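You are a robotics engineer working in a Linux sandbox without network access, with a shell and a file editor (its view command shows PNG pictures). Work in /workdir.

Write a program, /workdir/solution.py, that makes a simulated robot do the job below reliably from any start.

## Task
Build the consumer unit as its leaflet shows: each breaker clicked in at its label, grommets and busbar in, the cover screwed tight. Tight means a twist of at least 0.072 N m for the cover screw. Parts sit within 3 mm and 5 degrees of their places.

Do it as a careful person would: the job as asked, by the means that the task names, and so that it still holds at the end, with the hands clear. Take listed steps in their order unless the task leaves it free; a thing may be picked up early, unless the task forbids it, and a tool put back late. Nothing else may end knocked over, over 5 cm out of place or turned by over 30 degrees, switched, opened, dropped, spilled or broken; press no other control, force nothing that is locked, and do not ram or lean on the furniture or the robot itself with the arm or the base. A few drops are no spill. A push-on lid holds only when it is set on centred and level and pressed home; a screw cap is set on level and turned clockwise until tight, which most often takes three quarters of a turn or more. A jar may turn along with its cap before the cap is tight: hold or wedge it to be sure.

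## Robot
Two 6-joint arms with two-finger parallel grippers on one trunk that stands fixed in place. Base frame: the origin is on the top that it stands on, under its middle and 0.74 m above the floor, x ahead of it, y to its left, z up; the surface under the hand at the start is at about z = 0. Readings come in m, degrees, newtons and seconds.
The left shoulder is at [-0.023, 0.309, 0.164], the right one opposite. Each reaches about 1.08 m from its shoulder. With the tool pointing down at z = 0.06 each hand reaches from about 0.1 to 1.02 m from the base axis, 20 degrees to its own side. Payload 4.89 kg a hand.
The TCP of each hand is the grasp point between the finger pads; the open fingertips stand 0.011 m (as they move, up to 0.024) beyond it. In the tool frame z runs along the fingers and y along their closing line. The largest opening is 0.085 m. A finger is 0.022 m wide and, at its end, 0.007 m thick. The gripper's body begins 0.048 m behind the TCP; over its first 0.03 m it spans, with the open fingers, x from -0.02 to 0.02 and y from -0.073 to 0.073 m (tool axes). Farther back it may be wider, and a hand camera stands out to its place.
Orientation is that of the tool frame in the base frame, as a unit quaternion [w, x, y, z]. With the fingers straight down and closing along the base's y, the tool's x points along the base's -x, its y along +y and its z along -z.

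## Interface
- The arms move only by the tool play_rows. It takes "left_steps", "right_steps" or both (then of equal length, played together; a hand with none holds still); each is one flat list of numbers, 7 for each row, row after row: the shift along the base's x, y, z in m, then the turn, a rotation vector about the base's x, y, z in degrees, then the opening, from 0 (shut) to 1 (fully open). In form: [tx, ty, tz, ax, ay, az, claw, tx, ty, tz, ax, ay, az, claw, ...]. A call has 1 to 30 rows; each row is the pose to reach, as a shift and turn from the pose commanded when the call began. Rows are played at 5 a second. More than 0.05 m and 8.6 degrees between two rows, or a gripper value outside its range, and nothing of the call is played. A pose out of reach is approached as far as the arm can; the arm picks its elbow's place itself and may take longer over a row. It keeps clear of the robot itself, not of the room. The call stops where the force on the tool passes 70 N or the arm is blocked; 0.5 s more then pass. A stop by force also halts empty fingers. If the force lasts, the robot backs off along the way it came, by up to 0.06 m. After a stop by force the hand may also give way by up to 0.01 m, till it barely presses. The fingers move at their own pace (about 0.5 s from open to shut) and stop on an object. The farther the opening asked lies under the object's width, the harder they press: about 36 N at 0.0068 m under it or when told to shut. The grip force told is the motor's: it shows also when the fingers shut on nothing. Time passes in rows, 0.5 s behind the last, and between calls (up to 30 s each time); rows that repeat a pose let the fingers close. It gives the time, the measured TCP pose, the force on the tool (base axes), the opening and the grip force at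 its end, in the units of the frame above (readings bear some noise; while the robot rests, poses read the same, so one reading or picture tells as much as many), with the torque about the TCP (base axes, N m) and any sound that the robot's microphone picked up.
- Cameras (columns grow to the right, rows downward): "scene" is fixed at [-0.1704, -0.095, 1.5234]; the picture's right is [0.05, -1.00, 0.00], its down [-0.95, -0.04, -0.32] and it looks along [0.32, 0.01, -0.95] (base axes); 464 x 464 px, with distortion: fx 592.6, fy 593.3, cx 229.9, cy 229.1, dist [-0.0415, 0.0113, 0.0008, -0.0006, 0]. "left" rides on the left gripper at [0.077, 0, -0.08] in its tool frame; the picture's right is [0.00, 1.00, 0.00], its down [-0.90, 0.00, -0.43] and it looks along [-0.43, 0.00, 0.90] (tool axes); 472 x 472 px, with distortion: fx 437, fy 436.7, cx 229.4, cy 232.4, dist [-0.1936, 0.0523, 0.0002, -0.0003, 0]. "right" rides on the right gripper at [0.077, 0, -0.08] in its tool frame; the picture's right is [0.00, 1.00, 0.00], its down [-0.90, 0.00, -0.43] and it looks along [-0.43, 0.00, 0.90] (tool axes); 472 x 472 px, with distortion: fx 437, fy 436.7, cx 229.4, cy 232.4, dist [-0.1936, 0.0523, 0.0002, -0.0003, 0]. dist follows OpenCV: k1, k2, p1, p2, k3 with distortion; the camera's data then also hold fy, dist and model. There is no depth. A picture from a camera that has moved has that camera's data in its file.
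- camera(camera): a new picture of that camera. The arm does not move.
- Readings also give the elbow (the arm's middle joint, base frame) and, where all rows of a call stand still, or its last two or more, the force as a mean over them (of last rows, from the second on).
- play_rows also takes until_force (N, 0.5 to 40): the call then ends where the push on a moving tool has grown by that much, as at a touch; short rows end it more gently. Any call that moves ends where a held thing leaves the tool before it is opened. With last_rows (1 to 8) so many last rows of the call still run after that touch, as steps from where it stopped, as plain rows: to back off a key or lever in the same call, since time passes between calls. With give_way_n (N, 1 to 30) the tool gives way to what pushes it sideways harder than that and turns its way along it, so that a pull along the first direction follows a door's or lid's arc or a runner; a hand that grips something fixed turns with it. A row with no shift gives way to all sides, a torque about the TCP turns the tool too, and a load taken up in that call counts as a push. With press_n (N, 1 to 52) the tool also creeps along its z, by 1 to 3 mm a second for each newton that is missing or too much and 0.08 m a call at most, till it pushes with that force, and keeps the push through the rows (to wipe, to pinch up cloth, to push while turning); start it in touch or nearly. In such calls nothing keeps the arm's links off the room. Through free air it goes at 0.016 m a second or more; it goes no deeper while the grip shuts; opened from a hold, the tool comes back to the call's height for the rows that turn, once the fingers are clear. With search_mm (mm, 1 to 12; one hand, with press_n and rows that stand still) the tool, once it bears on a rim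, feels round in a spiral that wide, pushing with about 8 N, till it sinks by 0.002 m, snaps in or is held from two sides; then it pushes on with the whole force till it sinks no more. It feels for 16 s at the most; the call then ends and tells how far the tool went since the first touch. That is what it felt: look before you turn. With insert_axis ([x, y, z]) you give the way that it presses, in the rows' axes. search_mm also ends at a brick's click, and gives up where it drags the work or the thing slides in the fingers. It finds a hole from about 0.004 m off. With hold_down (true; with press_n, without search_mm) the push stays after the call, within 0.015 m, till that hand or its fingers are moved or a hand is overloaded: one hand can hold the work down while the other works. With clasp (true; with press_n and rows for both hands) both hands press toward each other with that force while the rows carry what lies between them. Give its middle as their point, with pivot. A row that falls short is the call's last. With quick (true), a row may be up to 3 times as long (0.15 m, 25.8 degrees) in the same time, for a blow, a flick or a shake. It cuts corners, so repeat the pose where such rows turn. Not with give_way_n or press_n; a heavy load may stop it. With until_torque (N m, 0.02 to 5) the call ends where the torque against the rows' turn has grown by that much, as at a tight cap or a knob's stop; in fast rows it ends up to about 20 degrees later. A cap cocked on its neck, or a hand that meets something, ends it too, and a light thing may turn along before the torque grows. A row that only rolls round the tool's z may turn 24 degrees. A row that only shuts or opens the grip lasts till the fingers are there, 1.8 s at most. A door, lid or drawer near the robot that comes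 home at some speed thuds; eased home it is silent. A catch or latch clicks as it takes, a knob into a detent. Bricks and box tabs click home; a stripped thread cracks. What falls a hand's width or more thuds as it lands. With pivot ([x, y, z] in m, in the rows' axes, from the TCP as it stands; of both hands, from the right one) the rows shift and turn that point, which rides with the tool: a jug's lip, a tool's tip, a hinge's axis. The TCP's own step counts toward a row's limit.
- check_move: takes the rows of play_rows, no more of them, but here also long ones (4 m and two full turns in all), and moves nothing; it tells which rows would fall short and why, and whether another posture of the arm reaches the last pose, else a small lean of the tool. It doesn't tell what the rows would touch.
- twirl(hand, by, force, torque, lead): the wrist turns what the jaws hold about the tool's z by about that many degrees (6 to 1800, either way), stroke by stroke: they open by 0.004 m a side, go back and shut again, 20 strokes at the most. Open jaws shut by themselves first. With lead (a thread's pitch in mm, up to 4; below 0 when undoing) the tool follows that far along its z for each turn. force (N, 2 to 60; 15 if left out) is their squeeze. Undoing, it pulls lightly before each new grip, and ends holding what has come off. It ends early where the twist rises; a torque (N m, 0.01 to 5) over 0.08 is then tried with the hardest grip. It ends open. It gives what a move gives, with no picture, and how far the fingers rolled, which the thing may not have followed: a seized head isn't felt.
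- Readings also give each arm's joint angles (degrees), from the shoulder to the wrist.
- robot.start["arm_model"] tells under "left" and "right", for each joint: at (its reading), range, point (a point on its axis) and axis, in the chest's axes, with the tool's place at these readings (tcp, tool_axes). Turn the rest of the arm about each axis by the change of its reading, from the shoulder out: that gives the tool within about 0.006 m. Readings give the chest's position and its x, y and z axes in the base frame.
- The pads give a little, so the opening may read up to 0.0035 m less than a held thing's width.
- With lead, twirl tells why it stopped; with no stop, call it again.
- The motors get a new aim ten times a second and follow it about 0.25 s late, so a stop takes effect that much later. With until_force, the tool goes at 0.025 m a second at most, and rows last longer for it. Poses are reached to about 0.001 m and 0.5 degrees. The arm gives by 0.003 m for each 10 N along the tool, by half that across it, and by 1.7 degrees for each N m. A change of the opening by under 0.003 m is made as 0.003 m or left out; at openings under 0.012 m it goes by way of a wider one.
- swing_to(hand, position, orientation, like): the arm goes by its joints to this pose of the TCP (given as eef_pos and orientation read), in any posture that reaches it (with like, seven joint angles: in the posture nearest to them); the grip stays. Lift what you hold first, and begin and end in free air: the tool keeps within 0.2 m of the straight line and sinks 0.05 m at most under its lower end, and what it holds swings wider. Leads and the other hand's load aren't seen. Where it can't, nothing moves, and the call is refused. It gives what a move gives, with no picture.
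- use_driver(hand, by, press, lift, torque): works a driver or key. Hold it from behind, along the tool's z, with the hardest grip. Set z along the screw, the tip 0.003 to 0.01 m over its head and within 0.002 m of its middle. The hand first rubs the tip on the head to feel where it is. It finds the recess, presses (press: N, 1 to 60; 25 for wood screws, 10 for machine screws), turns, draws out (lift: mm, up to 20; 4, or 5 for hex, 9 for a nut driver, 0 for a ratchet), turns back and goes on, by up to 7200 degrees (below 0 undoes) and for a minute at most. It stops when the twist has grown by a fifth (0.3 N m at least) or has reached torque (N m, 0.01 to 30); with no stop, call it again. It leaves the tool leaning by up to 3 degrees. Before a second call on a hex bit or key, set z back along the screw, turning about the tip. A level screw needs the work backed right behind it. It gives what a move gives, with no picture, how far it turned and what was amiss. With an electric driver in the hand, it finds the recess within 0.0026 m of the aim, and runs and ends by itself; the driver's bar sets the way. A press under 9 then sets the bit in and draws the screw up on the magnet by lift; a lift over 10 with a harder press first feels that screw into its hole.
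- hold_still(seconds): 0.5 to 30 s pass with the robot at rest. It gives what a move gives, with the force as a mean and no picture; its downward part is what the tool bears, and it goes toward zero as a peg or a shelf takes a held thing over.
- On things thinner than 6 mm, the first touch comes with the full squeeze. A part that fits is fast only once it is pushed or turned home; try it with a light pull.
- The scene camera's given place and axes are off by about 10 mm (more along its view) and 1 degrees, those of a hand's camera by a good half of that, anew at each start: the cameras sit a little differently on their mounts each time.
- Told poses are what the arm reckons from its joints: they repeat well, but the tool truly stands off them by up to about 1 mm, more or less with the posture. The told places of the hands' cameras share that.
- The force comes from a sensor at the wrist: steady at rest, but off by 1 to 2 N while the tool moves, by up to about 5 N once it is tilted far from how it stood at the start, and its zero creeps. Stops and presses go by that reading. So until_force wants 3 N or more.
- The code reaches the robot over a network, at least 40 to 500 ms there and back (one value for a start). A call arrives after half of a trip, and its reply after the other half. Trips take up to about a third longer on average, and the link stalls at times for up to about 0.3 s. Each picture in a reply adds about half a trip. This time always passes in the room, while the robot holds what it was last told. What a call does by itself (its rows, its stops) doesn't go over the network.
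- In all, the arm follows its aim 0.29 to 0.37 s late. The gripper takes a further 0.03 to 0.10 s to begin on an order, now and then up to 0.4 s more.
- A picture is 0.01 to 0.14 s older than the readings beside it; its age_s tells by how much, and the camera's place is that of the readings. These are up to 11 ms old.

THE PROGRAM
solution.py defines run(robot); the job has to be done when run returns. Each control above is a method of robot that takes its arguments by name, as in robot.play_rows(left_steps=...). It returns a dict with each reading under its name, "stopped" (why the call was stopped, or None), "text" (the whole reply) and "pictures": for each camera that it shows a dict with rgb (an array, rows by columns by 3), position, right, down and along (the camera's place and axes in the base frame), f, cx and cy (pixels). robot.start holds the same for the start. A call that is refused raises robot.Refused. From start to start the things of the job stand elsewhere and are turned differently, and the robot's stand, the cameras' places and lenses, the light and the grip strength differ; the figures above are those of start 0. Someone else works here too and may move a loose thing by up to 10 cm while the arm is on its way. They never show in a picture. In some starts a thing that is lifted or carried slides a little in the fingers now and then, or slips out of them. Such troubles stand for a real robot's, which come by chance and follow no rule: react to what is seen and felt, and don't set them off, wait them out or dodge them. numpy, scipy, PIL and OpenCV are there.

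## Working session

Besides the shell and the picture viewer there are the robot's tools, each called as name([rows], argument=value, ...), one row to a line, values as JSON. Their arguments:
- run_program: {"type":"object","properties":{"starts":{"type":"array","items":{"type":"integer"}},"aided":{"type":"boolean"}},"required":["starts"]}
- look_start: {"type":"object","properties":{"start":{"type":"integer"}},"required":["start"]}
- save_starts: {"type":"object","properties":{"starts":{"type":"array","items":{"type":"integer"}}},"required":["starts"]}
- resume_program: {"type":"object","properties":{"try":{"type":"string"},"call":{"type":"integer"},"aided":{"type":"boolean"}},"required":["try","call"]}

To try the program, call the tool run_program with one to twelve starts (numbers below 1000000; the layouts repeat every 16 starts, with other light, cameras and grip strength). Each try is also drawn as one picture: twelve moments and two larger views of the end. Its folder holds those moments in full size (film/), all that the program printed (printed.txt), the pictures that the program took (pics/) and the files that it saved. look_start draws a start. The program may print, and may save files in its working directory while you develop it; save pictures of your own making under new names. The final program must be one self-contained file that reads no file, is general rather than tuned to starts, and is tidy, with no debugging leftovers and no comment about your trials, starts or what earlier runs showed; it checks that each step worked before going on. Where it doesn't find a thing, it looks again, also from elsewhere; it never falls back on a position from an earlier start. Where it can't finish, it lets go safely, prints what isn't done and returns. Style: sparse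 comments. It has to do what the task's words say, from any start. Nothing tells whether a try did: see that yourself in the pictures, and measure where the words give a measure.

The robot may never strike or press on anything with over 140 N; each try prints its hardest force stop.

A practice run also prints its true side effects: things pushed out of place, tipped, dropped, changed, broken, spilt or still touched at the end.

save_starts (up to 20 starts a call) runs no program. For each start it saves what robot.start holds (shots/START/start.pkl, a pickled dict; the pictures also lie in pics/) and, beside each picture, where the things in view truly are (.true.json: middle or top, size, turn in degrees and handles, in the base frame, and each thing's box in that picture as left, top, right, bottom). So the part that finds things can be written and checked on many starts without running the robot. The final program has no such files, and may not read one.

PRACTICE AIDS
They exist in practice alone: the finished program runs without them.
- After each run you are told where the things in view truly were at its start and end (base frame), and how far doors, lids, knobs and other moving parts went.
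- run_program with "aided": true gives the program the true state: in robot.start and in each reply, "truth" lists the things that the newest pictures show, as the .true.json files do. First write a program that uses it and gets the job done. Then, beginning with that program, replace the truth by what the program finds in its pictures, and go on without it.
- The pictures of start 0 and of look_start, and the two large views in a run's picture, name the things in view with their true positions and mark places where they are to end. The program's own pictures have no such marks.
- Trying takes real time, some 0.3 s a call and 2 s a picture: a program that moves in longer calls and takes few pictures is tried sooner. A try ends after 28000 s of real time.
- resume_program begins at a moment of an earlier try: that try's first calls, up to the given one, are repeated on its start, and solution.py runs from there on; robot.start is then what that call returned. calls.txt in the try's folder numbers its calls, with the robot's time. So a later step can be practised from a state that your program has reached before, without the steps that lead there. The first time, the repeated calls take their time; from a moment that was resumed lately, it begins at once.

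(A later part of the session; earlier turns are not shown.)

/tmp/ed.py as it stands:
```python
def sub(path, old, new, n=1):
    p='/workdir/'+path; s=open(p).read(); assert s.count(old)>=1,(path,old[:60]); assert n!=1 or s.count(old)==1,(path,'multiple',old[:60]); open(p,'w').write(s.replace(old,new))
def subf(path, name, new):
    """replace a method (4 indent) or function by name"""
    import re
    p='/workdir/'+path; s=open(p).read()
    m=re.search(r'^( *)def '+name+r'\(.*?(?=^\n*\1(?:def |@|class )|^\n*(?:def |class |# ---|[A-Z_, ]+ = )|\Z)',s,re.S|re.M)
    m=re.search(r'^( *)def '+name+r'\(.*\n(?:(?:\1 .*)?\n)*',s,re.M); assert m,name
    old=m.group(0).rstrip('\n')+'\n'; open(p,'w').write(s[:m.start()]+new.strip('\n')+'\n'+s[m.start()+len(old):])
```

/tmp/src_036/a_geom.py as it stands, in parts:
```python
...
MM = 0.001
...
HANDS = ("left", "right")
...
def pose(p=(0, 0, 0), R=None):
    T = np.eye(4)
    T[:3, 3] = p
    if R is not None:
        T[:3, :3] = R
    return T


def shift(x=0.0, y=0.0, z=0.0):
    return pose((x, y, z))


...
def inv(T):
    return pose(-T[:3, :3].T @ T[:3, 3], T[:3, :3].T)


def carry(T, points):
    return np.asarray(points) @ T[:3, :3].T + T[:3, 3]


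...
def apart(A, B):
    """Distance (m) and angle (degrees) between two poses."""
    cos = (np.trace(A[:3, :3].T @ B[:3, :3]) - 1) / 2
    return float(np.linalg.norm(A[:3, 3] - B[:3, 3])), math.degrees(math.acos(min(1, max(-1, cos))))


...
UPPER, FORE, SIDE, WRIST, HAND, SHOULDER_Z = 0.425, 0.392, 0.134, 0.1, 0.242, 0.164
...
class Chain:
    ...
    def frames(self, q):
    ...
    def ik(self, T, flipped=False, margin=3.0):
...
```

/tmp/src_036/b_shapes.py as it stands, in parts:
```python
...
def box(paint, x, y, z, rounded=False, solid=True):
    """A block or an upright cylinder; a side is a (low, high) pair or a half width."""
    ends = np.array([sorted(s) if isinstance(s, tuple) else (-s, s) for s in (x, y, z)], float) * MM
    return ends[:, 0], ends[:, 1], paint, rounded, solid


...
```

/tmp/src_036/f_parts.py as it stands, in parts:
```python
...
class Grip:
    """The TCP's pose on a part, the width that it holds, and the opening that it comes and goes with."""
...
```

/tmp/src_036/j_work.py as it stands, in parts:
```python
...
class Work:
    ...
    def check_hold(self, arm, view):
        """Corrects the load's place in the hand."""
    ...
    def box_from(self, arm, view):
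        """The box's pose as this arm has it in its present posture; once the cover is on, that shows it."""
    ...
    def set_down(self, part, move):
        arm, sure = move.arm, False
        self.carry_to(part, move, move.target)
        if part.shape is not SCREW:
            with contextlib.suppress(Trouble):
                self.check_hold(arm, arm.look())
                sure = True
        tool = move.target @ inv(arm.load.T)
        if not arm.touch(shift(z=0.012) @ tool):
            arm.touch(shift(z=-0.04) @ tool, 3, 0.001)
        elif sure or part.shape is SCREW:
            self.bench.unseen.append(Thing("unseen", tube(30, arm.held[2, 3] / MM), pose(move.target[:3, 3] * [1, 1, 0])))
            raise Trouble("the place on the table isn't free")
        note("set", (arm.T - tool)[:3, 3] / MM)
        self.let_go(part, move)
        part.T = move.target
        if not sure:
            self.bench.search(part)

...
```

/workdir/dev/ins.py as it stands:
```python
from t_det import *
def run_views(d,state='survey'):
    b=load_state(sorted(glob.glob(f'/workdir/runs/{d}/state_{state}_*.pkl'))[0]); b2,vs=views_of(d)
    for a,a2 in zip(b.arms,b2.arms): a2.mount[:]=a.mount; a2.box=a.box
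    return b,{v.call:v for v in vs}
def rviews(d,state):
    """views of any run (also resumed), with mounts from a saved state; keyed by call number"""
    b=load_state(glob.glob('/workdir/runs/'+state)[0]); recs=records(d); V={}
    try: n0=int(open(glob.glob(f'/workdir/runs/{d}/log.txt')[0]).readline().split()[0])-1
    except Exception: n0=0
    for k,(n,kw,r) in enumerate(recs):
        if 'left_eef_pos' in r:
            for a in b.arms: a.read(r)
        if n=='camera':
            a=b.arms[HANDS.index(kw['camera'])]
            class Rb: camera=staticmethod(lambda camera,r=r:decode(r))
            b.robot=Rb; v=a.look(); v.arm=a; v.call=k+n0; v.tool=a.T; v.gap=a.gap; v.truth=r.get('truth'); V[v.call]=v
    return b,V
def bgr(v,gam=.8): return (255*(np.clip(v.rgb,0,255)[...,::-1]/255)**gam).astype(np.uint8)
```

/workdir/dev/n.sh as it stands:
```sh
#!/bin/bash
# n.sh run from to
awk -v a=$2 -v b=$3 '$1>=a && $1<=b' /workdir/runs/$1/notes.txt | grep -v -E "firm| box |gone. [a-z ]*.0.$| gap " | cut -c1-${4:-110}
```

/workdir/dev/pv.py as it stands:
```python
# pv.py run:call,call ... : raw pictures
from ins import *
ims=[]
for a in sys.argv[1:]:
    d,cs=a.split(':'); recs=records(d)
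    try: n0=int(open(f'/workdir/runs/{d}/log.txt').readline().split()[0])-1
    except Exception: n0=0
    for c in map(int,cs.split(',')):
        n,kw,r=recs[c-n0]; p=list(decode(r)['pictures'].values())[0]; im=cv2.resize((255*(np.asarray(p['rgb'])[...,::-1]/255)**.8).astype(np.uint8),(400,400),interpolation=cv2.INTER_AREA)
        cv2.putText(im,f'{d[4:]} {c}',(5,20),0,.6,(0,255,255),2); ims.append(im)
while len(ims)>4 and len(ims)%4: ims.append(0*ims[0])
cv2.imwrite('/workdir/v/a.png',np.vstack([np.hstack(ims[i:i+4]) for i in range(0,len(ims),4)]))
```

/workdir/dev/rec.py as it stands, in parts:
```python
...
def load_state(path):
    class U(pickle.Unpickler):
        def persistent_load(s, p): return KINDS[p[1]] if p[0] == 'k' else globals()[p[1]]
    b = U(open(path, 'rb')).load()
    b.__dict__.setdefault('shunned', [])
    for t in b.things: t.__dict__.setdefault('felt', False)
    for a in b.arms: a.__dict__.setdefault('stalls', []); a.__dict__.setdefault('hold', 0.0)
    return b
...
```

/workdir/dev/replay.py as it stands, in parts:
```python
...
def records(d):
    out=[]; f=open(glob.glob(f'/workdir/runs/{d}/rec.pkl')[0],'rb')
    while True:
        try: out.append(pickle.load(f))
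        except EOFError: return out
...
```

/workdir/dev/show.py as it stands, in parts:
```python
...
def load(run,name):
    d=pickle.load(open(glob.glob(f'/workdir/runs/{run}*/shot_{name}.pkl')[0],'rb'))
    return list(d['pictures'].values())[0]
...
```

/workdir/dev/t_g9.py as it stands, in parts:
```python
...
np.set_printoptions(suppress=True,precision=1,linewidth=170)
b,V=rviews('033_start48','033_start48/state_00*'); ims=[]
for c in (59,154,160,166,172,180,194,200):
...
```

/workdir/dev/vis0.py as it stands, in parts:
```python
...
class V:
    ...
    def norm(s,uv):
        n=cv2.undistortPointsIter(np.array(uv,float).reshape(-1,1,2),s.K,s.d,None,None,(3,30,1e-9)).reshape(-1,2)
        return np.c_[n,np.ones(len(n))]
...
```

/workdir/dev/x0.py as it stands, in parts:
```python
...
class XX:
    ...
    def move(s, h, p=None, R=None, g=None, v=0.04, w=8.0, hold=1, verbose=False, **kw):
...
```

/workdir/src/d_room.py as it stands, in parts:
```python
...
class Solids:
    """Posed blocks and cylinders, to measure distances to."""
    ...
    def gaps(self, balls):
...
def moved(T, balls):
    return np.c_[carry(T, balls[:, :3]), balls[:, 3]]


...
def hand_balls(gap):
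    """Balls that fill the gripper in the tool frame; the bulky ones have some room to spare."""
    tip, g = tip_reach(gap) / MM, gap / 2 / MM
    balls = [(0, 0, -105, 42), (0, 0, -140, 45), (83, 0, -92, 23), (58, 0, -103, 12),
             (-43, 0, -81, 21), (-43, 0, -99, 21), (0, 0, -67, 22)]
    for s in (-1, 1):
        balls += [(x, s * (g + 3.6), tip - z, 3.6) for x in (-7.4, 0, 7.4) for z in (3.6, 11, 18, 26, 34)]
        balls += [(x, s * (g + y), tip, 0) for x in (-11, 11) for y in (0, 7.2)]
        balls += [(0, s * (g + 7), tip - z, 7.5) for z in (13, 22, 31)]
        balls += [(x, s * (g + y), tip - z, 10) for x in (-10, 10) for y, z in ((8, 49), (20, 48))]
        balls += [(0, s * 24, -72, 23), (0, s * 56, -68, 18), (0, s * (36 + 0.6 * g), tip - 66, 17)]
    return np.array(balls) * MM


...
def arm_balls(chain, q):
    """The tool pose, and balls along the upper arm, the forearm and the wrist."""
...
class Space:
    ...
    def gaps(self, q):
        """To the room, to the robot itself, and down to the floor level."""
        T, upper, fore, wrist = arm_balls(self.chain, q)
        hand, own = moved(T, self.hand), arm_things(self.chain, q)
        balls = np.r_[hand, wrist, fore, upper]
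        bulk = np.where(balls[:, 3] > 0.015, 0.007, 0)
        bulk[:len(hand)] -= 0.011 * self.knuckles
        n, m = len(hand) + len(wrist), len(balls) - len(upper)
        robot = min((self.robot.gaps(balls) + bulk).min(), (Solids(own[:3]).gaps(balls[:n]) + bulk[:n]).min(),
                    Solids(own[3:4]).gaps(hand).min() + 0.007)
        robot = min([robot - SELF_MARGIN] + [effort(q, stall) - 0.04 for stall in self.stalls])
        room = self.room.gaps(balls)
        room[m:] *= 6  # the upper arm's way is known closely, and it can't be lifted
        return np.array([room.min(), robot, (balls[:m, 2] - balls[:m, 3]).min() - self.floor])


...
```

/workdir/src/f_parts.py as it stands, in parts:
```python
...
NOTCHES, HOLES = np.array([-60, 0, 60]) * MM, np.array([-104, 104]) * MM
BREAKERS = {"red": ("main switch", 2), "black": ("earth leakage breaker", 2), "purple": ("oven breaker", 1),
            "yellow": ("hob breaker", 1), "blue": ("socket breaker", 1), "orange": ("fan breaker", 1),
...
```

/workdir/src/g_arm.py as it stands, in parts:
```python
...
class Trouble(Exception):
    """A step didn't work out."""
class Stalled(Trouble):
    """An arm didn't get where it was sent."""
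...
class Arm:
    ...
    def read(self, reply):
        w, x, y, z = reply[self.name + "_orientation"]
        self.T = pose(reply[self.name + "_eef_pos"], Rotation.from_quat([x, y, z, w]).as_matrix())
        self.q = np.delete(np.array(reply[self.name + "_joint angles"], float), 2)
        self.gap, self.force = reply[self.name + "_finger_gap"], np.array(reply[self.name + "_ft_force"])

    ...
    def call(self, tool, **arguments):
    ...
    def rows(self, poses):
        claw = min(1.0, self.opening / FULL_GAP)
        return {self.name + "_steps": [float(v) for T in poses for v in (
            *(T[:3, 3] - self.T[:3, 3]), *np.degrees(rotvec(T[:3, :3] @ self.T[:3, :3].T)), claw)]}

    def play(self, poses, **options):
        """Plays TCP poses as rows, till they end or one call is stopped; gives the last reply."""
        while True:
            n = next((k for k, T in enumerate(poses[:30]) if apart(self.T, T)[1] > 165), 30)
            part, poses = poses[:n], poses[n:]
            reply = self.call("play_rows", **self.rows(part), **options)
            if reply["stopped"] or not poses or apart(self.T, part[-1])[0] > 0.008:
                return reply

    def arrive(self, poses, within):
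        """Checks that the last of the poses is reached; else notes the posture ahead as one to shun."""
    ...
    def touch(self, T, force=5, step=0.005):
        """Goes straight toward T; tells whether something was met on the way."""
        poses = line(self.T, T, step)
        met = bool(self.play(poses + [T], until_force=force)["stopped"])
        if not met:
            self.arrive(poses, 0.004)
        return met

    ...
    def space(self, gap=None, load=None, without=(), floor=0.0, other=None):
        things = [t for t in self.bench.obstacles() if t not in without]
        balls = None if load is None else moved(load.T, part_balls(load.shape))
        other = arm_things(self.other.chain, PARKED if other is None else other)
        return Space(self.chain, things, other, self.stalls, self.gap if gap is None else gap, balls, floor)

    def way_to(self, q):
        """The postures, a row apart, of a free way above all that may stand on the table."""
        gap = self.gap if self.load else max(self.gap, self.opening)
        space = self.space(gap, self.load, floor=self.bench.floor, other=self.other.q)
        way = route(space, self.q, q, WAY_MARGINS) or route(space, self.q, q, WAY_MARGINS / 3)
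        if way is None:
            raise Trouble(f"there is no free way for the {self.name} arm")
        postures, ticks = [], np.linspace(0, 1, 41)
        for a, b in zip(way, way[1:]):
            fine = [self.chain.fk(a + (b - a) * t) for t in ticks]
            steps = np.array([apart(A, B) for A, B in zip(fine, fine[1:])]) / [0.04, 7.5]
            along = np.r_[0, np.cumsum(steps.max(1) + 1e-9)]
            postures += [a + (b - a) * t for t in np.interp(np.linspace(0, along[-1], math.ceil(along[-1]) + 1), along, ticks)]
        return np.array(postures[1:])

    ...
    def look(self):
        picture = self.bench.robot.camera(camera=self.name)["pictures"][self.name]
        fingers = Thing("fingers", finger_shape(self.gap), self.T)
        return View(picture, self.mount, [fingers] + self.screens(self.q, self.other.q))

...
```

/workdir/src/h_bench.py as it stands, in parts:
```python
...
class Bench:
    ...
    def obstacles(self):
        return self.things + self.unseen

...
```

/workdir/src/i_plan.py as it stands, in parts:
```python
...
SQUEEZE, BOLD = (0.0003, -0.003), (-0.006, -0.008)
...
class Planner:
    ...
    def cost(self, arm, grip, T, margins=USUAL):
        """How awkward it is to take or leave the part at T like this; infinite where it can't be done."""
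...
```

```bash
cd /workdir/dev; export OMP_NUM_THREADS=1 OPENBLAS_NUM_THREADS=1; cat > t_x.py <<'EOF'
from ins import *
np.set_printoptions(suppress=True,precision=3,linewidth=170)
def at(d,c,state):
    b=load_state(glob.glob(f'/workdir/runs/{d}/state_{state}*')[0]); r=records(d)[c][2]
    for a in b.arms: a.read(r)
    return b,r
for d,c,st,h in (('039_start80',140,'03',1),('039_start80',139,'03',1),('039_start80',423,'13',0),('039_start74',136,'02',0),('039_start80',392,'13',1),('039_start80',409,'13',0)):
    b,r=at(d,c,st); a=b.arms[h]; T,side,sh,el,wr,out=a.chain.frames(a.q)
    print(d,c,a.q,'elbow',el,'wrist',wr,'tcp',T[:3,3],'z',T[:3,2], a.space(without=[t for t in b.things if t.name=='main switch']).gaps(a.q), r['text'][-200:].replace('\n','|') if c in(136,392,409) else '')
    T,upper,fore,wrist=arm_balls(a.chain,a.q)
    for n,g in (('fore',fore),('wrist',wrist),('upper',upper)): print('  ',n,sorted((round(float(Solids([t]).gaps(g).min()),3),t.name) for t in b.obstacles())[:2], 'lowest',(g[:,2]-g[:,3]).min().round(3))
print(b.arms[0].chain.limits)
b,r=at('033_start48',1,'00')
EOF
python3 t_x.py; grep "hardest press" ../runs/033_start48/log.txt | head -1 | cut -c1-300; ls ../runs/039_start80/film
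```

```text
039_start80 140 [  -0.2   29.2  150.1  220.5  137.6 -139.5] elbow [ 0.267 -0.421  0.535] wrist [ 0.272 -0.421  0.143] tcp [ 0.455 -0.466  0.086] z [ 0.442 -0.74  -0.507] [0.022 0.033 0.065] 
   fore [(0.028, 'blanking piece'), (0.077, 'oven breaker')] lowest 0.091
   wrist [(0.022, 'lighting breaker'), (0.024, 'blanking piece')] lowest 0.077
   upper [(0.063, 'foot'), (0.072, 'oven breaker')] lowest 0.076
039_start80 139 [   1.1   30.2  150.2  220.5  139.2 -138.1] elbow [ 0.274 -0.416  0.531] wrist [ 0.271 -0.416  0.139] tcp [ 0.45  -0.462  0.083] z [ 0.435 -0.749 -0.5  ] [0.02  0.031 0.062] 
   fore [(0.023, 'blanking piece'), (0.072, 'oven breaker')] lowest 0.087
   wrist [(0.02, 'blanking piece'), (0.02, 'lighting breaker')] lowest 0.073
   upper [(0.063, 'foot'), (0.074, 'oven breaker')] lowest 0.076
039_start80 423 [-49.6 -40.6 145.9  92.6 100.4 139.5] elbow [-0.119  0.209  0.487] wrist [0.126 0.497 0.383] tcp [0.224 0.473 0.129] z [-0.278 -0.048 -0.96 ] [0.037 0.006 0.115] 
   fore [(0.262, 'unseen'), (0.27, 'foreign')] lowest 0.331
   wrist [(0.135, 'unseen'), (0.159, 'foreign')] lowest 0.244
   upper [(0.066, 'foot'), (0.066, 'holder')] lowest 0.079
039_start74 136 [ 35.2 -28.9 159.  142.6  73.1 127.1] elbow [-0.108  0.538  0.536] wrist [0.137 0.366 0.284] tcp [0.14  0.114 0.079] z [ 0.002 -0.357 -0.934] [0.048 0.003 0.053] elbow: [0.0841, -0.596, 0.5501]|left joints allow a turn about the tool's z of: [300.0, -40.0]|chest position: [-0.0001, 0.0001, 0.1642]|chest axes: [[1.0, 0.0, 0.0], [0.0, 1.0, 0.0], [0.0, 0.0, 1.0]]
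   fore [(0.202, 'foot'), (0.206, 'foreign')] lowest 0.232
   wrist [(0.173, 'box'), (0.182, 'rack')] lowest 0.19
   upper [(0.063, 'foot'), (0.179, 'rack')] lowest 0.076
039_start80 392 [ 65.8  64.8  39.9 103.8  60.  -91.9] elbow [ 0.218 -0.069  0.345] wrist [0.373 0.277 0.245] tcp [0.18  0.469 0.034] z [-0.462  0.193 -0.866] [-0.002 -0.002  0.008] t the tool's z of: [0.0, -80.0]|chest position: [-0.0001, -0.0, 0.1639]|chest axes: [[1.0, 0.0, 0.0], [0.0, 1.0, 0.0], [0.0, 0.0, 1.0]]|hardest press of base, trunk or arm so far: 81 N|stops so far: 1
   fore [(0.145, 'cover'), (0.15, 'main switch')] lowest 0.193
   wrist [(0.061, 'foreign'), (0.135, 'holder')] lowest 0.133
   upper [(0.07, 'foot'), (0.186, 'cover')] lowest 0.089
039_start80 409 [ -0.8   6.1 153.  113.3 133.7 -33.9] elbow [0.105 0.421 0.587] wrist [0.245 0.423 0.22 ] tcp [0.189 0.455 0.027] z [-0.528  0.684 -0.504] [ 0.006 -0.002  0.005]  the tool's z of: [0.0, -120.0]|chest position: [-0.0001, -0.0, 0.1639]|chest axes: [[1.0, 0.0, 0.0], [0.0, 1.0, 0.0], [0.0, 0.0, 1.0]]|hardest press of base, trunk or arm so far: 81 N|stops so far: 1
   fore [(0.098, 'foreign'), (0.161, 'holder')] lowest 0.168
   wrist [(0.06, 'holder'), (0.091, 'foreign')] lowest 0.063
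   upper [(0.059, 'foot'), (0.122, 'rack')] lowest 0.072
[[-170.  170.]
 [ -95.  112.]
 [   2.  164.]
 [ -66.  273.]
 [-170.  170.]
 [-175.  175.]]
308 803.4 play_rows right 30 {'until_force': 3} [0.4525, -0.4641, 0.0899] [0.5, 3.1, -1.8] 0.0448 hardest press of base, trunk or arm so far: 78 N | stops so far: 1 | stopped in row 6 (right hand): the arm was blocked (forearm on something outside); the commanded pose is now the measured one
00_0s.png
01_35s.png
02_66s.png
03_141s.png
04_185s.png
05_271s.png
06_350s.png
07_498s.png
08_624s.png
09_860s.png
10_1012s.png
11_1163s.png
```

View /workdir/runs/039_start80/film/06_350s.png

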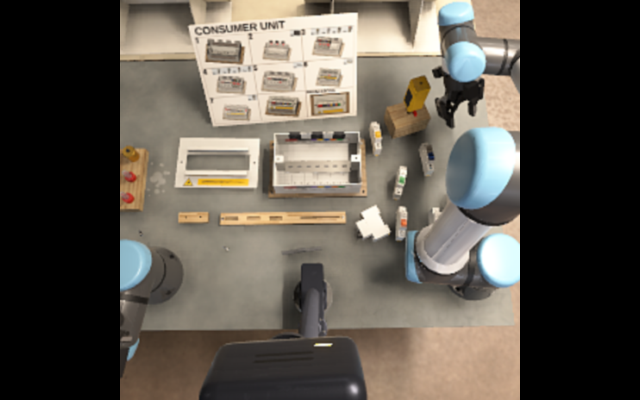

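```bash
cd /workdir/dev; export OMP_NUM_THREADS=1 OPENBLAS_NUM_THREADS=1; awk '$1>=305 && $1<=309' ../runs/033_start48/log.txt | cut -c1-130; ls ../runs/033_start48/state*; cat > t_x.py <<'EOF'
from ins import *
np.set_printoptions(suppress=True,precision=3,linewidth=170)
for d,c in (('039_start80',140),('033_start48',308)):
    st=max((s for s in glob.glob(f'/workdir/runs/{d}/state_*') if int(s.split('_')[-1][:-4])<c),key=lambda s:int(s.split('_')[-1][:-4]))
    b=load_state(st); R=records(d); a=b.arms[1]; a.read(R[c-1][2]); T0=a.T; rows=np.reshape(R[c][1]['right_steps'],(-1,7)); k=int(R[c][2]['stopped'].split()[3])
    for kk in (k-3,k-1):
        q=a.chain.ik(pose(rows[kk,:3])@T0); T,side,sh,el,wr,out=a.chain.frames(q); print(d,kk,rows[kk,2],'wrist',wr,'knuckle',wr+SIDE*side,'out',out)
    for t in b.things:
        if np.linalg.norm((t.middle-wr)[:2])<.2: 
            C=carry(t.T,t.shape.corners); L=(C-wr)@np.c_[out,side,np.cross(out,side)]
            print('  ',t.name,t.middle,'top',C[:,2].max().round(3),'to wrist',Solids([t]).gaps(np.r_[wr,0][None]),'knuckle',Solids([t]).gaps(np.r_[wr+SIDE*side,0][None]), 'axis',Solids([t]).gaps(np.array([np.r_[wr+s*side,0] for s in np.arange(-.06,.18,.01)])).min().round(3), 'out axis',Solids([t]).gaps(np.array([np.r_[wr+SIDE*side+s*out,0] for s in (-.06,-.04,-.02,0)])))
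EOF
python3 t_x.py
```

```text
305 795.2 play_rows right 18 {} [0.4498, -0.4592, 0.1817] [0.6, 3.5, -1.0] 0.0448 
306 795.2 camera right 0 {'camera': 'right'}    taken
307 800.8 play_rows right 22 {'until_force': 5} [0.4504, -0.4604, 0.0805] [0.7, 3.7, -1.5] 0.0448 
308 803.4 play_rows right 30 {'until_force': 3} [0.4525, -0.4641, 0.0899] [0.5, 3.1, -1.8] 0.0448 hardest press of base, trunk or 
309 805.0 play_rows right 3 {} [0.4524, -0.4642, 0.0899] [0.7, 3.1, -0.3] 0.0619 hardest press of base, trunk or arm so far: 78 N 
../runs/033_start48/state_00_49.pkl
../runs/033_start48/state_01_87.pkl
../runs/033_start48/state_02_117.pkl
../runs/033_start48/state_03_281.pkl
../runs/033_start48/state_04_328.pkl
../runs/033_start48/state_05_374.pkl
../runs/033_start48/state_06_406.pkl
../runs/033_start48/state_07_460.pkl
../runs/033_start48/state_08_494.pkl
../runs/033_start48/state_09_530.pkl
../runs/033_start48/state_10_547.pkl
../runs/033_start48/state_11_588.pkl
039_start80 8 -0.008933156959007676 wrist [ 0.271 -0.416  0.13 ] knuckle [ 0.269 -0.282  0.13 ] out [0.766 0.015 0.643]
039_start80 10 -0.010918302949898276 wrist [ 0.271 -0.416  0.128] knuckle [ 0.269 -0.282  0.128] out [0.766 0.015 0.643]
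   socket breaker [ 0.372 -0.32   0.04 ] top 0.08 to wrist [0.129] knuckle [0.104] axis 0.098 out axis [0.121 0.113 0.109 0.104]
   fan breaker [ 0.189 -0.236  0.04 ] top 0.08 to wrist [0.188] knuckle [0.089] axis 0.081 out axis [0.042 0.055 0.071 0.089]
   oven breaker [ 0.185 -0.325  0.04 ] top 0.08 to wrist [0.118] knuckle [0.091] axis 0.084 out axis [0.043 0.057 0.073 0.091]
   lighting breaker [ 0.304 -0.24   0.04 ] top 0.08 to wrist [0.179] knuckle [0.065] axis 0.052 out axis [0.072 0.065 0.063 0.065]
   blanking piece [ 0.236 -0.376  0.036] top 0.071 to wrist [0.065] knuckle [0.107] axis 0.058 out axis [0.081 0.088 0.097 0.107]
033_start48 3 -0.0039585057619832414 wrist [ 0.269 -0.416  0.133] knuckle [ 0.267 -0.282  0.133] out [0.758 0.013 0.653]
033_start48 5 -0.005937758642974869 wrist [ 0.269 -0.416  0.131] knuckle [ 0.267 -0.282  0.131] out [0.758 0.013 0.653]
   fan breaker [ 0.186 -0.236  0.041] top 0.081 to wrist [0.19] knuckle [0.091] axis 0.083 out axis [0.044 0.057 0.073 0.091]
   oven breaker [ 0.183 -0.325  0.041] top 0.081 to wrist [0.119] knuckle [0.093] axis 0.086 out axis [0.044 0.058 0.075 0.093]
   blanking piece [ 0.233 -0.376  0.036] top 0.071 to wrist [0.067] knuckle [0.108] axis 0.061 out axis [0.081 0.088 0.098 0.108]
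   lighting breaker [ 0.302 -0.24   0.04 ] top 0.08 to wrist [0.18] knuckle [0.067] axis 0.054 out axis [0.072 0.066 0.064 0.067]
   socket breaker [ 0.37 -0.32  0.04] top 0.08 to wrist [0.131] knuckle [0.105] axis 0.099 out axis [0.121 0.114 0.11  0.105]
```

```bash
cd /workdir; cat dev/t_plan.py; grep -h "blocked" runs/0*/log.txt | sed 's/.*blocked/blocked/' | cut -c1-60 | sort | uniq -c
```

```text
from t_det import *
def fresh(s):
    return load_state(glob.glob(f'/workdir/dev/state_inv{s}_0.pkl')[0])
def lean(g):
    a=round(math.degrees(math.acos(np.clip(-g.T[2,2],-1,1)))); return 'xyz'[np.abs(g.T[:3,1]).argmax()].replace('y','')+str(a or '')
def todo(b):
    L=b.labels; out=[]
    for g,x in zip(b.named('grommet'),NOTCHES): out.append((g,[shift(x,NOTCH_Y,NOTCH_Z)]))
    for n,x in L.items(): out.append((b.named(n)[0],[shift(x,0,RAIL_Z)]))
    out.append((b.named('busbar')[0],[shift(.018,SLOT_Y,SLOT_Z)]))
    out.append((b.named('cover')[0],[shift(z=RIM_Z)]))
    return out
if __name__=='__main__':
  for s in map(int,sys.argv[1:]):
    b=fresh(s); t=time.time(); o=[]; W=Work(b)
    for p,places in todo(b):
        w=p.name[:4]
        for k in range(5):
            try: th,m=W.plan(p,places,[])
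            except Trouble: w+=':NONE'; break
            w+=':'+('' if th is p else '['+th.name[:4]+']')+f'{m.arm.name[0]}{lean(m.grip)}'+(f'({m.cost:.1f})' if m.final and m.cost>2.5 else '')
            if m.final: break
            th.T=m.target
        p.T=b.box.T@places[0]; p.done=True; o.append(w)
    d=b.named('driver')[0]; m=Planner(b,d).next_move([shift(z=LID_Z+.015)],USUAL)
    w='driver:'+(m.arm.name[0] if m else 'NONE')
    if m:
        for x in HOLES: w+=f' {len(Planner(b,d).endings([shift(x,0,LID_Z+.015)],[(m.arm,m.grip)]))}'
    print(s,' '.join(o),w,'%.0f s'%(time.time()-t),flush=True)
      1 blocked (arm near the robot's body); the commanded pose is n
      2 blocked (forearm on something outside); the commanded pose i
      1 blocked (upper arm on something outside); the commanded pose
```

```bash
cd /workdir; cat > /tmp/e1.py <<'EOF'
exec(open('/tmp/ed.py').read())
sub('src/d_room.py','''        room = self.room.gaps(balls)
        room[m:] *= 6''','''        balls[len(hand):len(hand) + 5, 3] += 0.014
        balls[n:m, 3] += 0.014
        room = self.room.gaps(balls)
        room[m:] *= 6''')
sub('src/g_arm.py','''            reply = self.call("play_rows", **self.rows(part), **options)
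''','''            reply = self.call("play_rows", **self.rows(part), **options)
            if "blocked" in str(reply["stopped"]):
                self.stalls.append(self.q)
                raise Stalled(f"the {self.name} arm is blocked")
''')
sub('src/g_arm.py','''raise Trouble(f"there is no free way''','''raise Stalled(f"there is no free way''')
sub('src/j_work.py','''        tool = move.target @ inv(arm.load.T)
        if not arm.touch(shift(z=0.012) @ tool):''','''        tool = move.target @ inv(arm.load.T)
        if self.held_badly(part, move, move.target):
            tool, sure = move.target @ move.grip.T, False
        if not arm.touch(shift(z=0.012) @ tool):''')
subf('src/j_work.py','aim','''
    def held_badly(self, part, move, T):
        """Whether the part has slid so far in the fingers that they can't leave it at T."""
        arm, grip = move.arm, move.grip
        far, angle = apart(arm.load.T, inv(grip.T))
        as_held = Grip(inv(arm.load.T), grip.width, grip.opening, 0, True)
        return (far > 0.004 or angle > 5) and Planner(self.bench, part).cost(arm, as_held, T, SQUEEZE) == np.inf

    def aim(self, part, move):
        """Looks at the load and the box; gives the box's pose as this arm has it."""
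        view = move.arm.look()
        self.check_hold(move.arm, view)
        if self.held_badly(part, move, self.bench.box.T @ move.target):
            raise Trouble(f"the {part.name} has slid in the fingers")
        return self.box_from(move.arm, view)
''')
EOF
python3 /tmp/e1.py; cd dev; export OMP_NUM_THREADS=1 OPENBLAS_NUM_THREADS=1; (python3 t_plan.py 0 1 2 3 4 5 6 7 > /tmp/p1.txt &  python3 t_plan.py 8 9 10 11 12 13 14 15 > /tmp/p2.txt; wait); cat /tmp/p1.txt /tmp/p2.txt
```

```text
0 grom:l grom:l grom:l main:r90:r45:r eart:r60:r oven:r25:r hob :r sock:r fan :r ligh:r blan:l busb:lx20(2.6) cove:l driver:r 12 11 23 s
1 grom:l25:l grom:l grom:r main:rz90:l60:r eart:l90:r45:l oven:r hob :r sock:r fan :r ligh:r blan:r busb:rx cove:l driver:r 12 11 30 s
2 grom:r grom:l grom:l main:r60:r eart:r45:r oven:l hob :r sock:r fan :r ligh:r blan:l busb:rx20(2.6) cove:l driver:r 12 11 15 s
3 grom:l grom:l grom:l main:lz90:r60:l eart:lz90:l60:l oven:r hob :r sock:r fan :r ligh:r blan:r busb:lx20(2.6) cove:l driver:r 12 11 29 s
4 grom:l grom:l45:l grom:r main:r60:r eart:r90:l60:l oven:r hob :r sock:r fan :l ligh:r blan:l busb:rx cove:l driver:r 12 11 22 s
5 grom:l25:r grom:l grom:l main:r90:r60:r eart:l90:r45:r oven:r hob :r sock:r fan :r ligh:r blan:l busb:rx cove:l driver:r 12 11 30 s
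6 grom:r grom:l grom:r45:l main:rz90:r60:r eart:r90:r25:r oven:r hob :r sock:r fan :l ligh:r blan:l busb:rx20(2.6) cove:l driver:r 12 11 36 s
7 grom:r grom:l grom:l main:[sock]r25:r60:r eart:l60:r oven:r hob :r sock:r25:r fan :l ligh:r blan:r busb:lx cove:l driver:r 12 11 89 s
8 grom:r grom:l grom:l main:l60:l eart:r60:r oven:l hob :r sock:r fan :r ligh:r blan:l busb:rx90:rx35(4.0) cove:l driver:r 12 11 14 s
9 grom:l grom:r grom:l main:r60:l eart:l60:r oven:l hob :r sock:r fan :r ligh:r blan:l busb:rx90:rx35(4.0) cove:l driver:r 12 11 19 s
10 grom:l grom:r grom:l25:l main:r90:r60:r eart:r oven:l hob :r sock:r fan :r ligh:r blan:r busb:rx cove:l driver:r 12 11 20 s
11 grom:l grom:r grom:r main:r90:r60:r eart:r45:r oven:r hob :r sock:r fan :l ligh:r blan:l busb:rx35(4.2) cove:l driver:r 12 11 20 s
12 grom:l grom:l45:l grom:l main:r eart:l45:r oven:r25:r hob :r sock:r fan :r ligh:r blan:r busb:rx35(4.1) cove:l driver:r 12 11 20 s
13 grom:l grom:l grom:l main:rz90:r60:r eart:l60:r oven:l hob :r sock:r fan :r ligh:r blan:l busb:rx cove:l driver:r 12 11 24 s
14 grom:r25:r grom:r grom:r main:r eart:lz90:l45:r oven:r45:l hob :r sock:r fan :rx25:l ligh:r blan:r busb:lx cove:r driver:r 11 11 25 s
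15 grom:r25:l grom:l grom:l main:r eart:l60:r oven:l hob :r sock:l fan :r ligh:r blan:l busb:rx cove:l driver:r 12 11 18 s
```

```bash
cd /workdir; dev/n.sh 039_start73 138 175 150; awk '$1>=142 && $1<=146 || $1>=155 && $1<=157' runs/039_start73/log.txt | cut -c1-150; dev/n.sh 039_start80 102 122 150;  awk '$1>=105 && $1<=108' runs/039_start80/log.txt | cut -c1-150; cd dev;  python3 pv.py 039_start73:144,155 039_start80:106
```

```text
138 press [0.06, 0.08, 0.28] [0.3, -0.7, 1.2] snap
141 seated 0.66 277.4 [0.14, 0.07, -0.66] 0.17
141 == 5 earth leakage breaker 371 415
141 plan earth leakage breaker left False 0.37 0.87
144 locate earth leakage breaker 0.71 [-0.33, -1.11, -0.09] 0.48 
146 TROUBLE something is in the way of the earth leakage breaker
153    best ((1, 2), np.float64(0.8), [0.158, -0.137, 0.018])
153 search 3 [] [0.16, -0.14, 0.02] [1.0, -0.0, -0.0]
153 plan earth leakage breaker left False 1.1 0.86
155 locate earth leakage breaker 0.71 [0.09, -0.36, -0.33] 0.25 
157 TROUBLE something is in the way of the earth leakage breaker
164    best ((1, 2), np.float64(0.8), [0.158, -0.137, 0.018])
164 search 3 [] [0.16, -0.14, 0.02] [1.0, -0.0, -0.0]
164 plan earth leakage breaker right False -0.69 1.0
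167 locate earth leakage breaker 0.74 [0.5, 0.25, -0.23] 0.1 
170 locate earth leakage breaker 0.67 [0.4, -0.17, 0.26] 0.25 
170 down [0.05, 0.14, -0.11] 0.42
174 in hand 0.67 [-0.74, -0.23, -0.3] [0.15, -0.15, -0.02]
142 376.9 play_rows left 22 {} [0.1583, -0.2126, 0.1352] [-0.5, 0.4, 0.3] 0.0621 head pan, tilt: [-2.4, 66.7]
143 378.1 play_rows left 2 {} [0.139, -0.2212, 0.1308] [0.6, 0.2, 0.8] 0.0624 head pan, tilt: [-2.4, 66.7]
144 378.1 camera left 0 {'camera': 'left'}    taken
145 381.3 play_rows left 6 {'until_force': 20} [0.1442, -0.2002, 0.0889] [0.5, 0.5, 0.3] 0.0621 head pan, tilt: [-2.4, 66.7]
146 384.7 play_rows left 13 {'until_force': 6} [0.1503, -0.1712, 0.0395] [0.1, 0.3, 1.6] 0.0624 head pan, tilt: [-2.4, 66.7] | stopped in row 13 (left
155 408.1 camera left 0 {'camera': 'left'}    taken
156 411.4 play_rows left 6 {'until_force': 20} [0.1428, -0.1997, 0.0889] [0.0, 0.6, 0.5] 0.0544 head pan, tilt: [-2.4, 66.7]
157 414.8 play_rows left 14 {'until_force': 6} [0.1493, -0.1753, 0.0442] [0.3, 0.2, 1.2] 0.0544 head pan, tilt: [-2.4, 66.7] | stopped in row 13 (left
102 seated 0.66 76.8 [0.38, 0.07, -0.57] 0.69
102 == 4 main switch 257 335
102 plan main switch right False -0.74 1.0
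106 locate main switch 0.73 [-0.8, -0.82, -0.63] 0.24 
108 TROUBLE something is in the way of the main switch
115    best ((1, 2), np.float64(0.76), [0.515, -0.455, 0.018])
115 search 3 [] [0.51, -0.46, 0.02] [1.0, -0.0, -0.01]
115 plan main switch right False -0.77 1.0
117 locate main switch 0.75 [-0.23, -0.77, -0.32] 0.19 
120 locate main switch 0.68 [-0.4, 0.31, -0.28] 0.23 
120 down [0.39, -0.22, 0.05] 0.3
105 279.4 play_rows right 28 {} [0.4659, -0.4112, 0.1302] [0.4, 0.3, 0.7] 0.0621 
106 279.4 camera right 0 {'camera': 'right'}    taken
107 281.9 play_rows right 4 {'until_force': 20} [0.4655, -0.4123, 0.1003] [0.4, 0.1, 0.3] 0.0621 
108 284.9 play_rows right 13 {'until_force': 6} [0.4658, -0.4126, 0.0539] [-0.2, 0.8, 1.5] 0.0621 stopped in row 12 (right hand): the force on the too
```

```bash
cd /workdir/dev; export OMP_NUM_THREADS=1 OPENBLAS_NUM_THREADS=1; cat > t_hit.py <<'EOF'
# t_hit.py run:call ... : what the hand was nearest to at a stop
from ins import *
np.set_printoptions(suppress=True,precision=1,linewidth=170)
for arg in sys.argv[1:]:
    d,c=arg.split(':'); c=int(c)
    st=max((s for s in glob.glob(f'/workdir/runs/{d}/state_*') if int(s.split('_')[-1][:-4])<c),key=lambda s:int(s.split('_')[-1][:-4]))
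    b=load_state(st); n,kw,r=records(d)[c]; a=b.arms[HANDS.index(next(k[:-6] for k in kw if k.endswith('_steps')))]; a.read(r)
    H=hand_balls(a.gap); print(arg,a.name,'gap',a.gap,'tool z',(100*a.T[:3,2]).round(),'F',a.force,'M',r[a.name+'_moment'])
    for g,t in sorted(((Solids([t]).gaps(moved(a.T,H)),t) for t in b.obstacles()),key=lambda x:x[0].min())[:3]:
        C=carry(inv(a.T)@t.T,t.shape.corners)/MM
        print('  ',t.name,round(g.min()/MM,1),'ball',H[g.argmin()]/MM,'mid',t.middle/MM, 'nearest corners',C[np.argsort(np.linalg.norm(C-H[g.argmin(),:3]/MM,axis=1))[:2]].round().tolist())
EOF
python3 t_hit.py 039_start73:146 039_start73:157; grep -h "in the way" ../runs/03[04]*/notes.txt ../runs/02[89]*/notes.txt | wc -l;  grep "in the way" ../runs/03[04]*/notes.txt ../runs/02[89]*/notes.txt | grep -v 030_start32 | cut -c9-100
```

```text
039_start73:146 left gap 0.0624 tool z [ 12.  48. -87.] F [0.1 0.3 1.6] M [-0.23, 0.05, 0.08]
   oven breaker 6.3 ball [ 10.  -39.2 -30.5  10. ] mid [ 143.6 -228.1   40.6] nearest corners [[23.0, -38.0, -20.0], [18.0, -22.0, -47.0]]
   earth leakage breaker 6.5 ball [-11.   38.4  18.5   0. ] mid [ 157.7 -141.3   17.8] nearest corners [[-20.0, 41.0, 16.0], [-20.0, 22.0, 16.0]]
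   blanking piece 18.8 ball [ 83.   0. -92.  23.] mid [ 189.3 -300.1   36. ] nearest corners [[95.0, -26.0, -61.0], [110.0, -28.0, -70.0]]
039_start73:157 left gap 0.0544 tool z [ 12.  48. -87.] F [0.3 0.2 1.2] M [-0.14, 0.05, 0.09]
   earth leakage breaker 4.5 ball [  0.  -34.2   7.4   7.5] mid [ 157.7 -141.3   17.8] nearest corners [[0.0, -23.0, 10.0], [2.0, -15.0, 12.0]]
   oven breaker 6.1 ball [  0.   0. -67.  22.] mid [ 143.6 -228.1   40.6] nearest corners [[26.0, 3.0, -57.0], [29.0, 9.0, -59.0]]
   blanking piece 22.5 ball [ 83.   0. -92.  23.] mid [ 189.3 -300.1   36. ] nearest corners [[93.0, -26.0, -56.0], [108.0, -28.0, -64.0]]
4
030_start25/notes.txt:160 TROUBLE something is in the way of the earth leakage breaker
030_start25/notes.txt:323 TROUBLE something is in the way of the busbar
034_start62/notes.txt:146 TROUBLE something is in the way of the earth leakage breaker
028_start11/notes.txt:320 TROUBLE something is in the way of the cover
```

View /workdir/v/a.png

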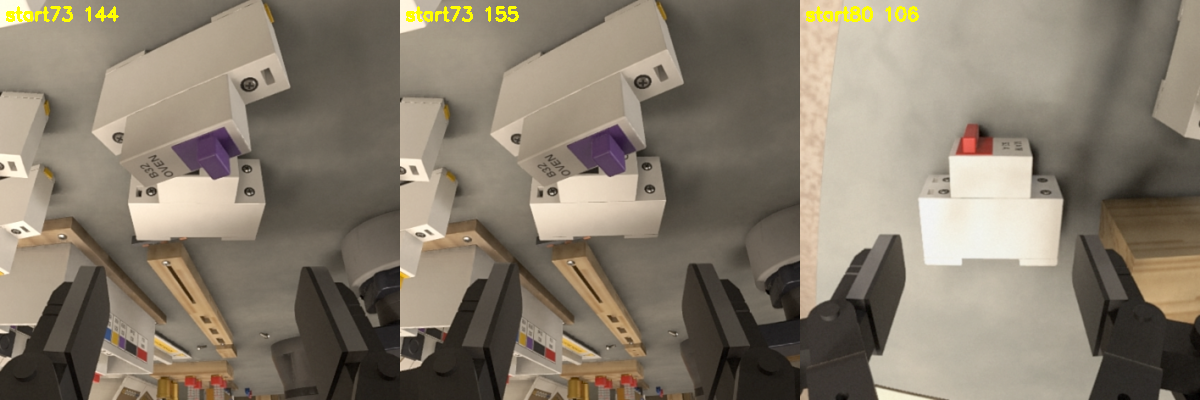

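```bash
cd /workdir/dev; export OMP_NUM_THREADS=1 OPENBLAS_NUM_THREADS=1; cat > t_hit2.py <<'EOF'
from ins import *
import matplotlib
EOF
cat > t_hit2.py <<'EOF'
from ins import *
ims=[]
for arg in sys.argv[1:]:
    d,c=arg.split(':'); c=int(c)
    st=max((s for s in glob.glob(f'/workdir/runs/{d}/state_*') if int(s.split('_')[-1][:-4])<c),key=lambda s:int(s.split('_')[-1][:-4]))
    b=load_state(st); n,kw,r=records(d)[c]; a=b.arms[HANDS.index(next(k[:-6] for k in kw if k.endswith('_steps')))]; a.read(r)
    H=hand_balls(a.gap); col=[]
    for ax in (0,1):
        im=np.full((400,400,3),255,np.uint8); f=lambda p:(int(190+1600*p[ax]),int(320+1600*p[2]))
        for h in H: cv2.circle(im,f(h),max(1,int(h[3]*1600)),(200,200,200),1)
        for t in b.obstacles():
            if t.shape.step<.1:
                for p in carry(inv(a.T)@t.T,t.shape.points):
                    g=(np.linalg.norm(H[:,:3]-p,axis=1)-H[:,3]).min()
                    if g<.03: cv2.circle(im,f(p),1,(0,0,255) if g<.01 else (0,160,255) if g<.018 else (255,100,0),-1)
        cv2.putText(im,arg+' '+'xy'[ax],(5,15),0,.5,(0,0,0)); col.append(im)
    ims.append(np.vstack(col))
cv2.imwrite('/workdir/v/a.png',np.hstack(ims))
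EOF
python3 t_hit2.py 039_start73:146 039_start73:157 030_start25:160 034_start62:146;  python3 t_hit.py 030_start25:160 034_start62:146 030_start25:323 028_start11:320 | cut -c1-120
```

```text
030_start25:160 left gap 0.0625 tool z [ 11.  49. -87.] F [ 1.2 -0.1  0. ] M [0.04, 0.14, 0.09]
   earth leakage breaker 5.0 ball [-11.  -38.5  18.5   0. ] mid [ 156.8 -141.    16.9] nearest corners [[-19.0, -40.0, 1
   oven breaker 5.8 ball [ 10.  -39.2 -30.5  10. ] mid [ 142.6 -228.1   40.1] nearest corners [[23.0, -37.0, -23.0], [37
   blanking piece 15.9 ball [ 83.   0. -92.  23.] mid [ 188.2 -299.9   35.4] nearest corners [[95.0, -24.0, -64.0], [110
034_start62:146 left gap 0.0612 tool z [ 22. -45. -87.] F [-0.4 -2.   1.2] M [0.11, -0.08, 0.13]
   earth leakage breaker 12.7 ball [ 0.  34.2 15.2  3.6] mid [ 216.3 -382.6   17.8] nearest corners [[-3.0, 23.0, 27.0],
   box 22.0 ball [-10.   50.6 -29.2  10. ] mid [ 355.8 -214.7   41.3] nearest corners [[-43.0, 65.0, -3.0], [-45.0, 64.0
   rack 29.5 ball [11.  30.6 18.8  0. ] mid [ 211.3 -119.7    8.6] nearest corners [[40.0, 33.0, 25.0], [47.0, 33.0, 37.
030_start25:323 right gap 0.0331 tool z [   0.    0. -100.] F [ 0.9 -0.4  2. ] M [0.11, 0.08, 0.01]
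   busbar 1.8 ball [11.  23.7 23.6  0. ] mid [180.2 -66.1   3.5] nearest corners [[17.0, 24.0, 27.0], [17.0, 24.0, 29.0]
   rack 25.2 ball [11.  23.7 23.6  0. ] mid [208.8 130.1   7.9] nearest corners [[38.0, 16.0, 17.0], [38.0, 16.0, 31.0]]
   box 27.2 ball [  0.  56. -68.  18.] mid [353.5  35.2  40.6] nearest corners [[-12.0, 96.0, -50.0], [-15.0, 95.0, -50.
028_start11:320 left gap 0.0209 tool z [  -0.    0. -100.] F [0.1 0.6 1.9] M [-0.07, 0.05, 0.0]
   cover 3.7 ball [-11.  -10.4  24.5   0. ] mid [362.6 266.5  15.5] nearest corners [[-87.0, -7.0, 25.0], [-87.0, 4.0, 2
   leaflet 99.0 ball [  0.   42.3 -41.5  17. ] mid [682.3  72.7  80.3] nearest corners [[44.0, 120.0, 47.0], [50.0, 276.
   box 106.8 ball [-43.   0. -81.  21.] mid [356.6 -14.9  42.1] nearest corners [[-158.0, 43.0, -34.0], [-164.0, -19.0, 
```

View /workdir/v/a.png

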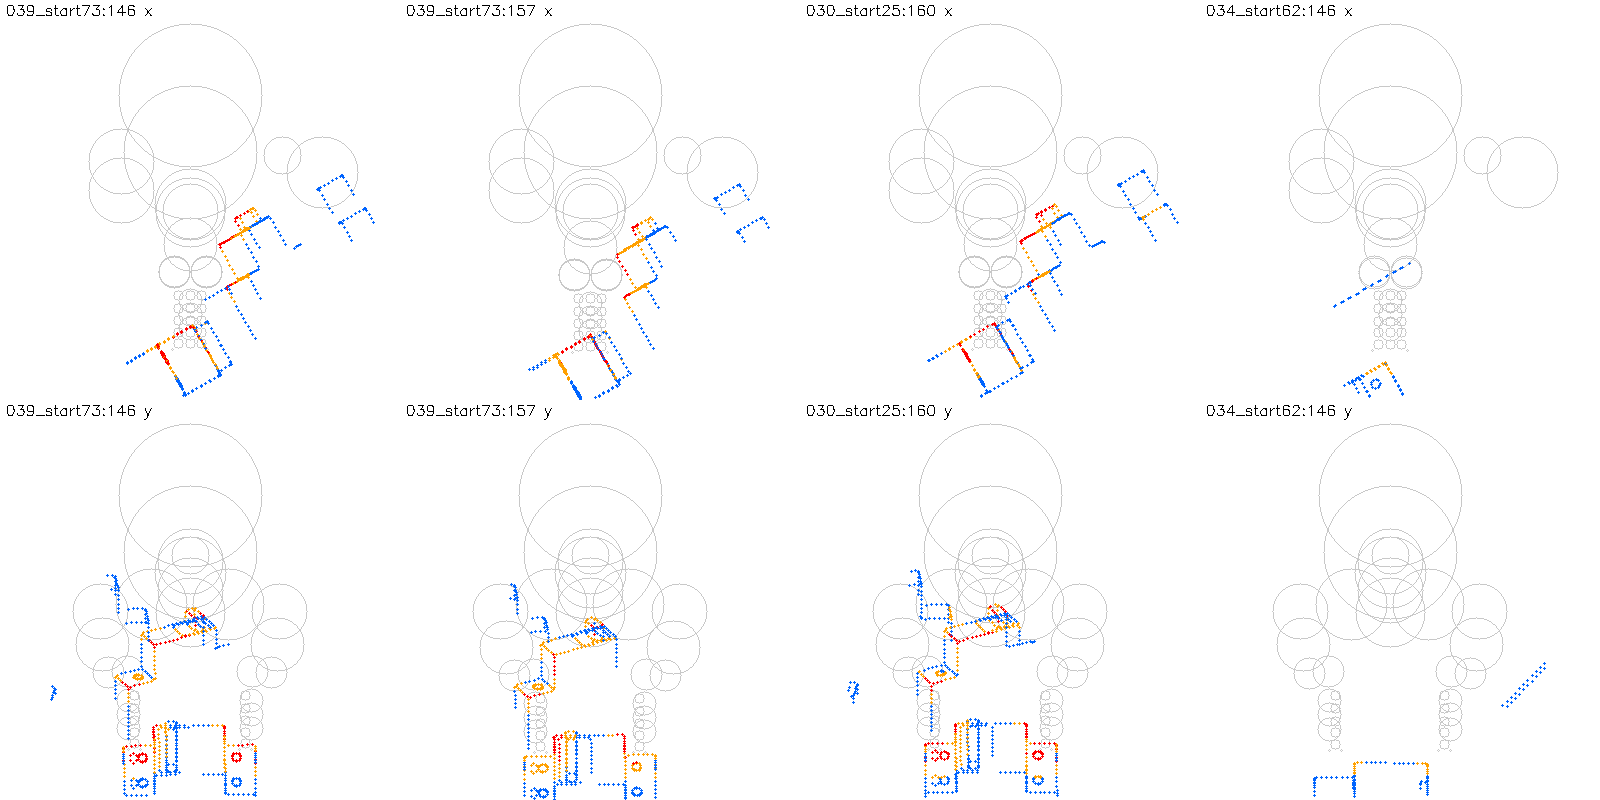

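```bash
cd /workdir; cat > /tmp/e1.py <<'EOF'
exec(open('/tmp/ed.py').read())
sub('src/d_room.py','''        balls += [(0, s * 24, -72, 23),''','''        balls += [(x, s * (g + 8 - t * (g - 5)), tip - 49 - t * (tip + 32), 9) for x in (-11, 11) for t in (0.25, 0.5)]
        balls += [(0, s * 24, -72, 23),''')
EOF
python3 /tmp/e1.py; cd dev; export OMP_NUM_THREADS=1 OPENBLAS_NUM_THREADS=1; python3 t_hit.py 039_start73:146 039_start73:157 030_start25:160 | grep oven | cut -c1-70; (python3 t_plan.py 0 1 2 3 4 5 6 7 > /tmp/p1b.txt &  python3 t_plan.py 8 9 10 11 12 13 14 15 > /tmp/p2b.txt; wait); diff <(cat /tmp/p1.txt /tmp/p2.txt | sed 's/ [0-9]* s$//') <(cat /tmp/p1b.txt /tmp/p2b.txt| sed 's/ [0-9]* s$//') | grep '^>'; cd ..; dev/mk.sh
```

```text
   oven breaker 3.1 ball [ 11.  -26.1 -55.7   9. ] mid [ 143.6 -228.1 
   oven breaker 0.2 ball [ 11.  -29.7 -41.7   9. ] mid [ 143.6 -228.1 
   oven breaker 2.9 ball [ 11.  -26.1 -55.7   9. ] mid [ 142.6 -228.1 
```

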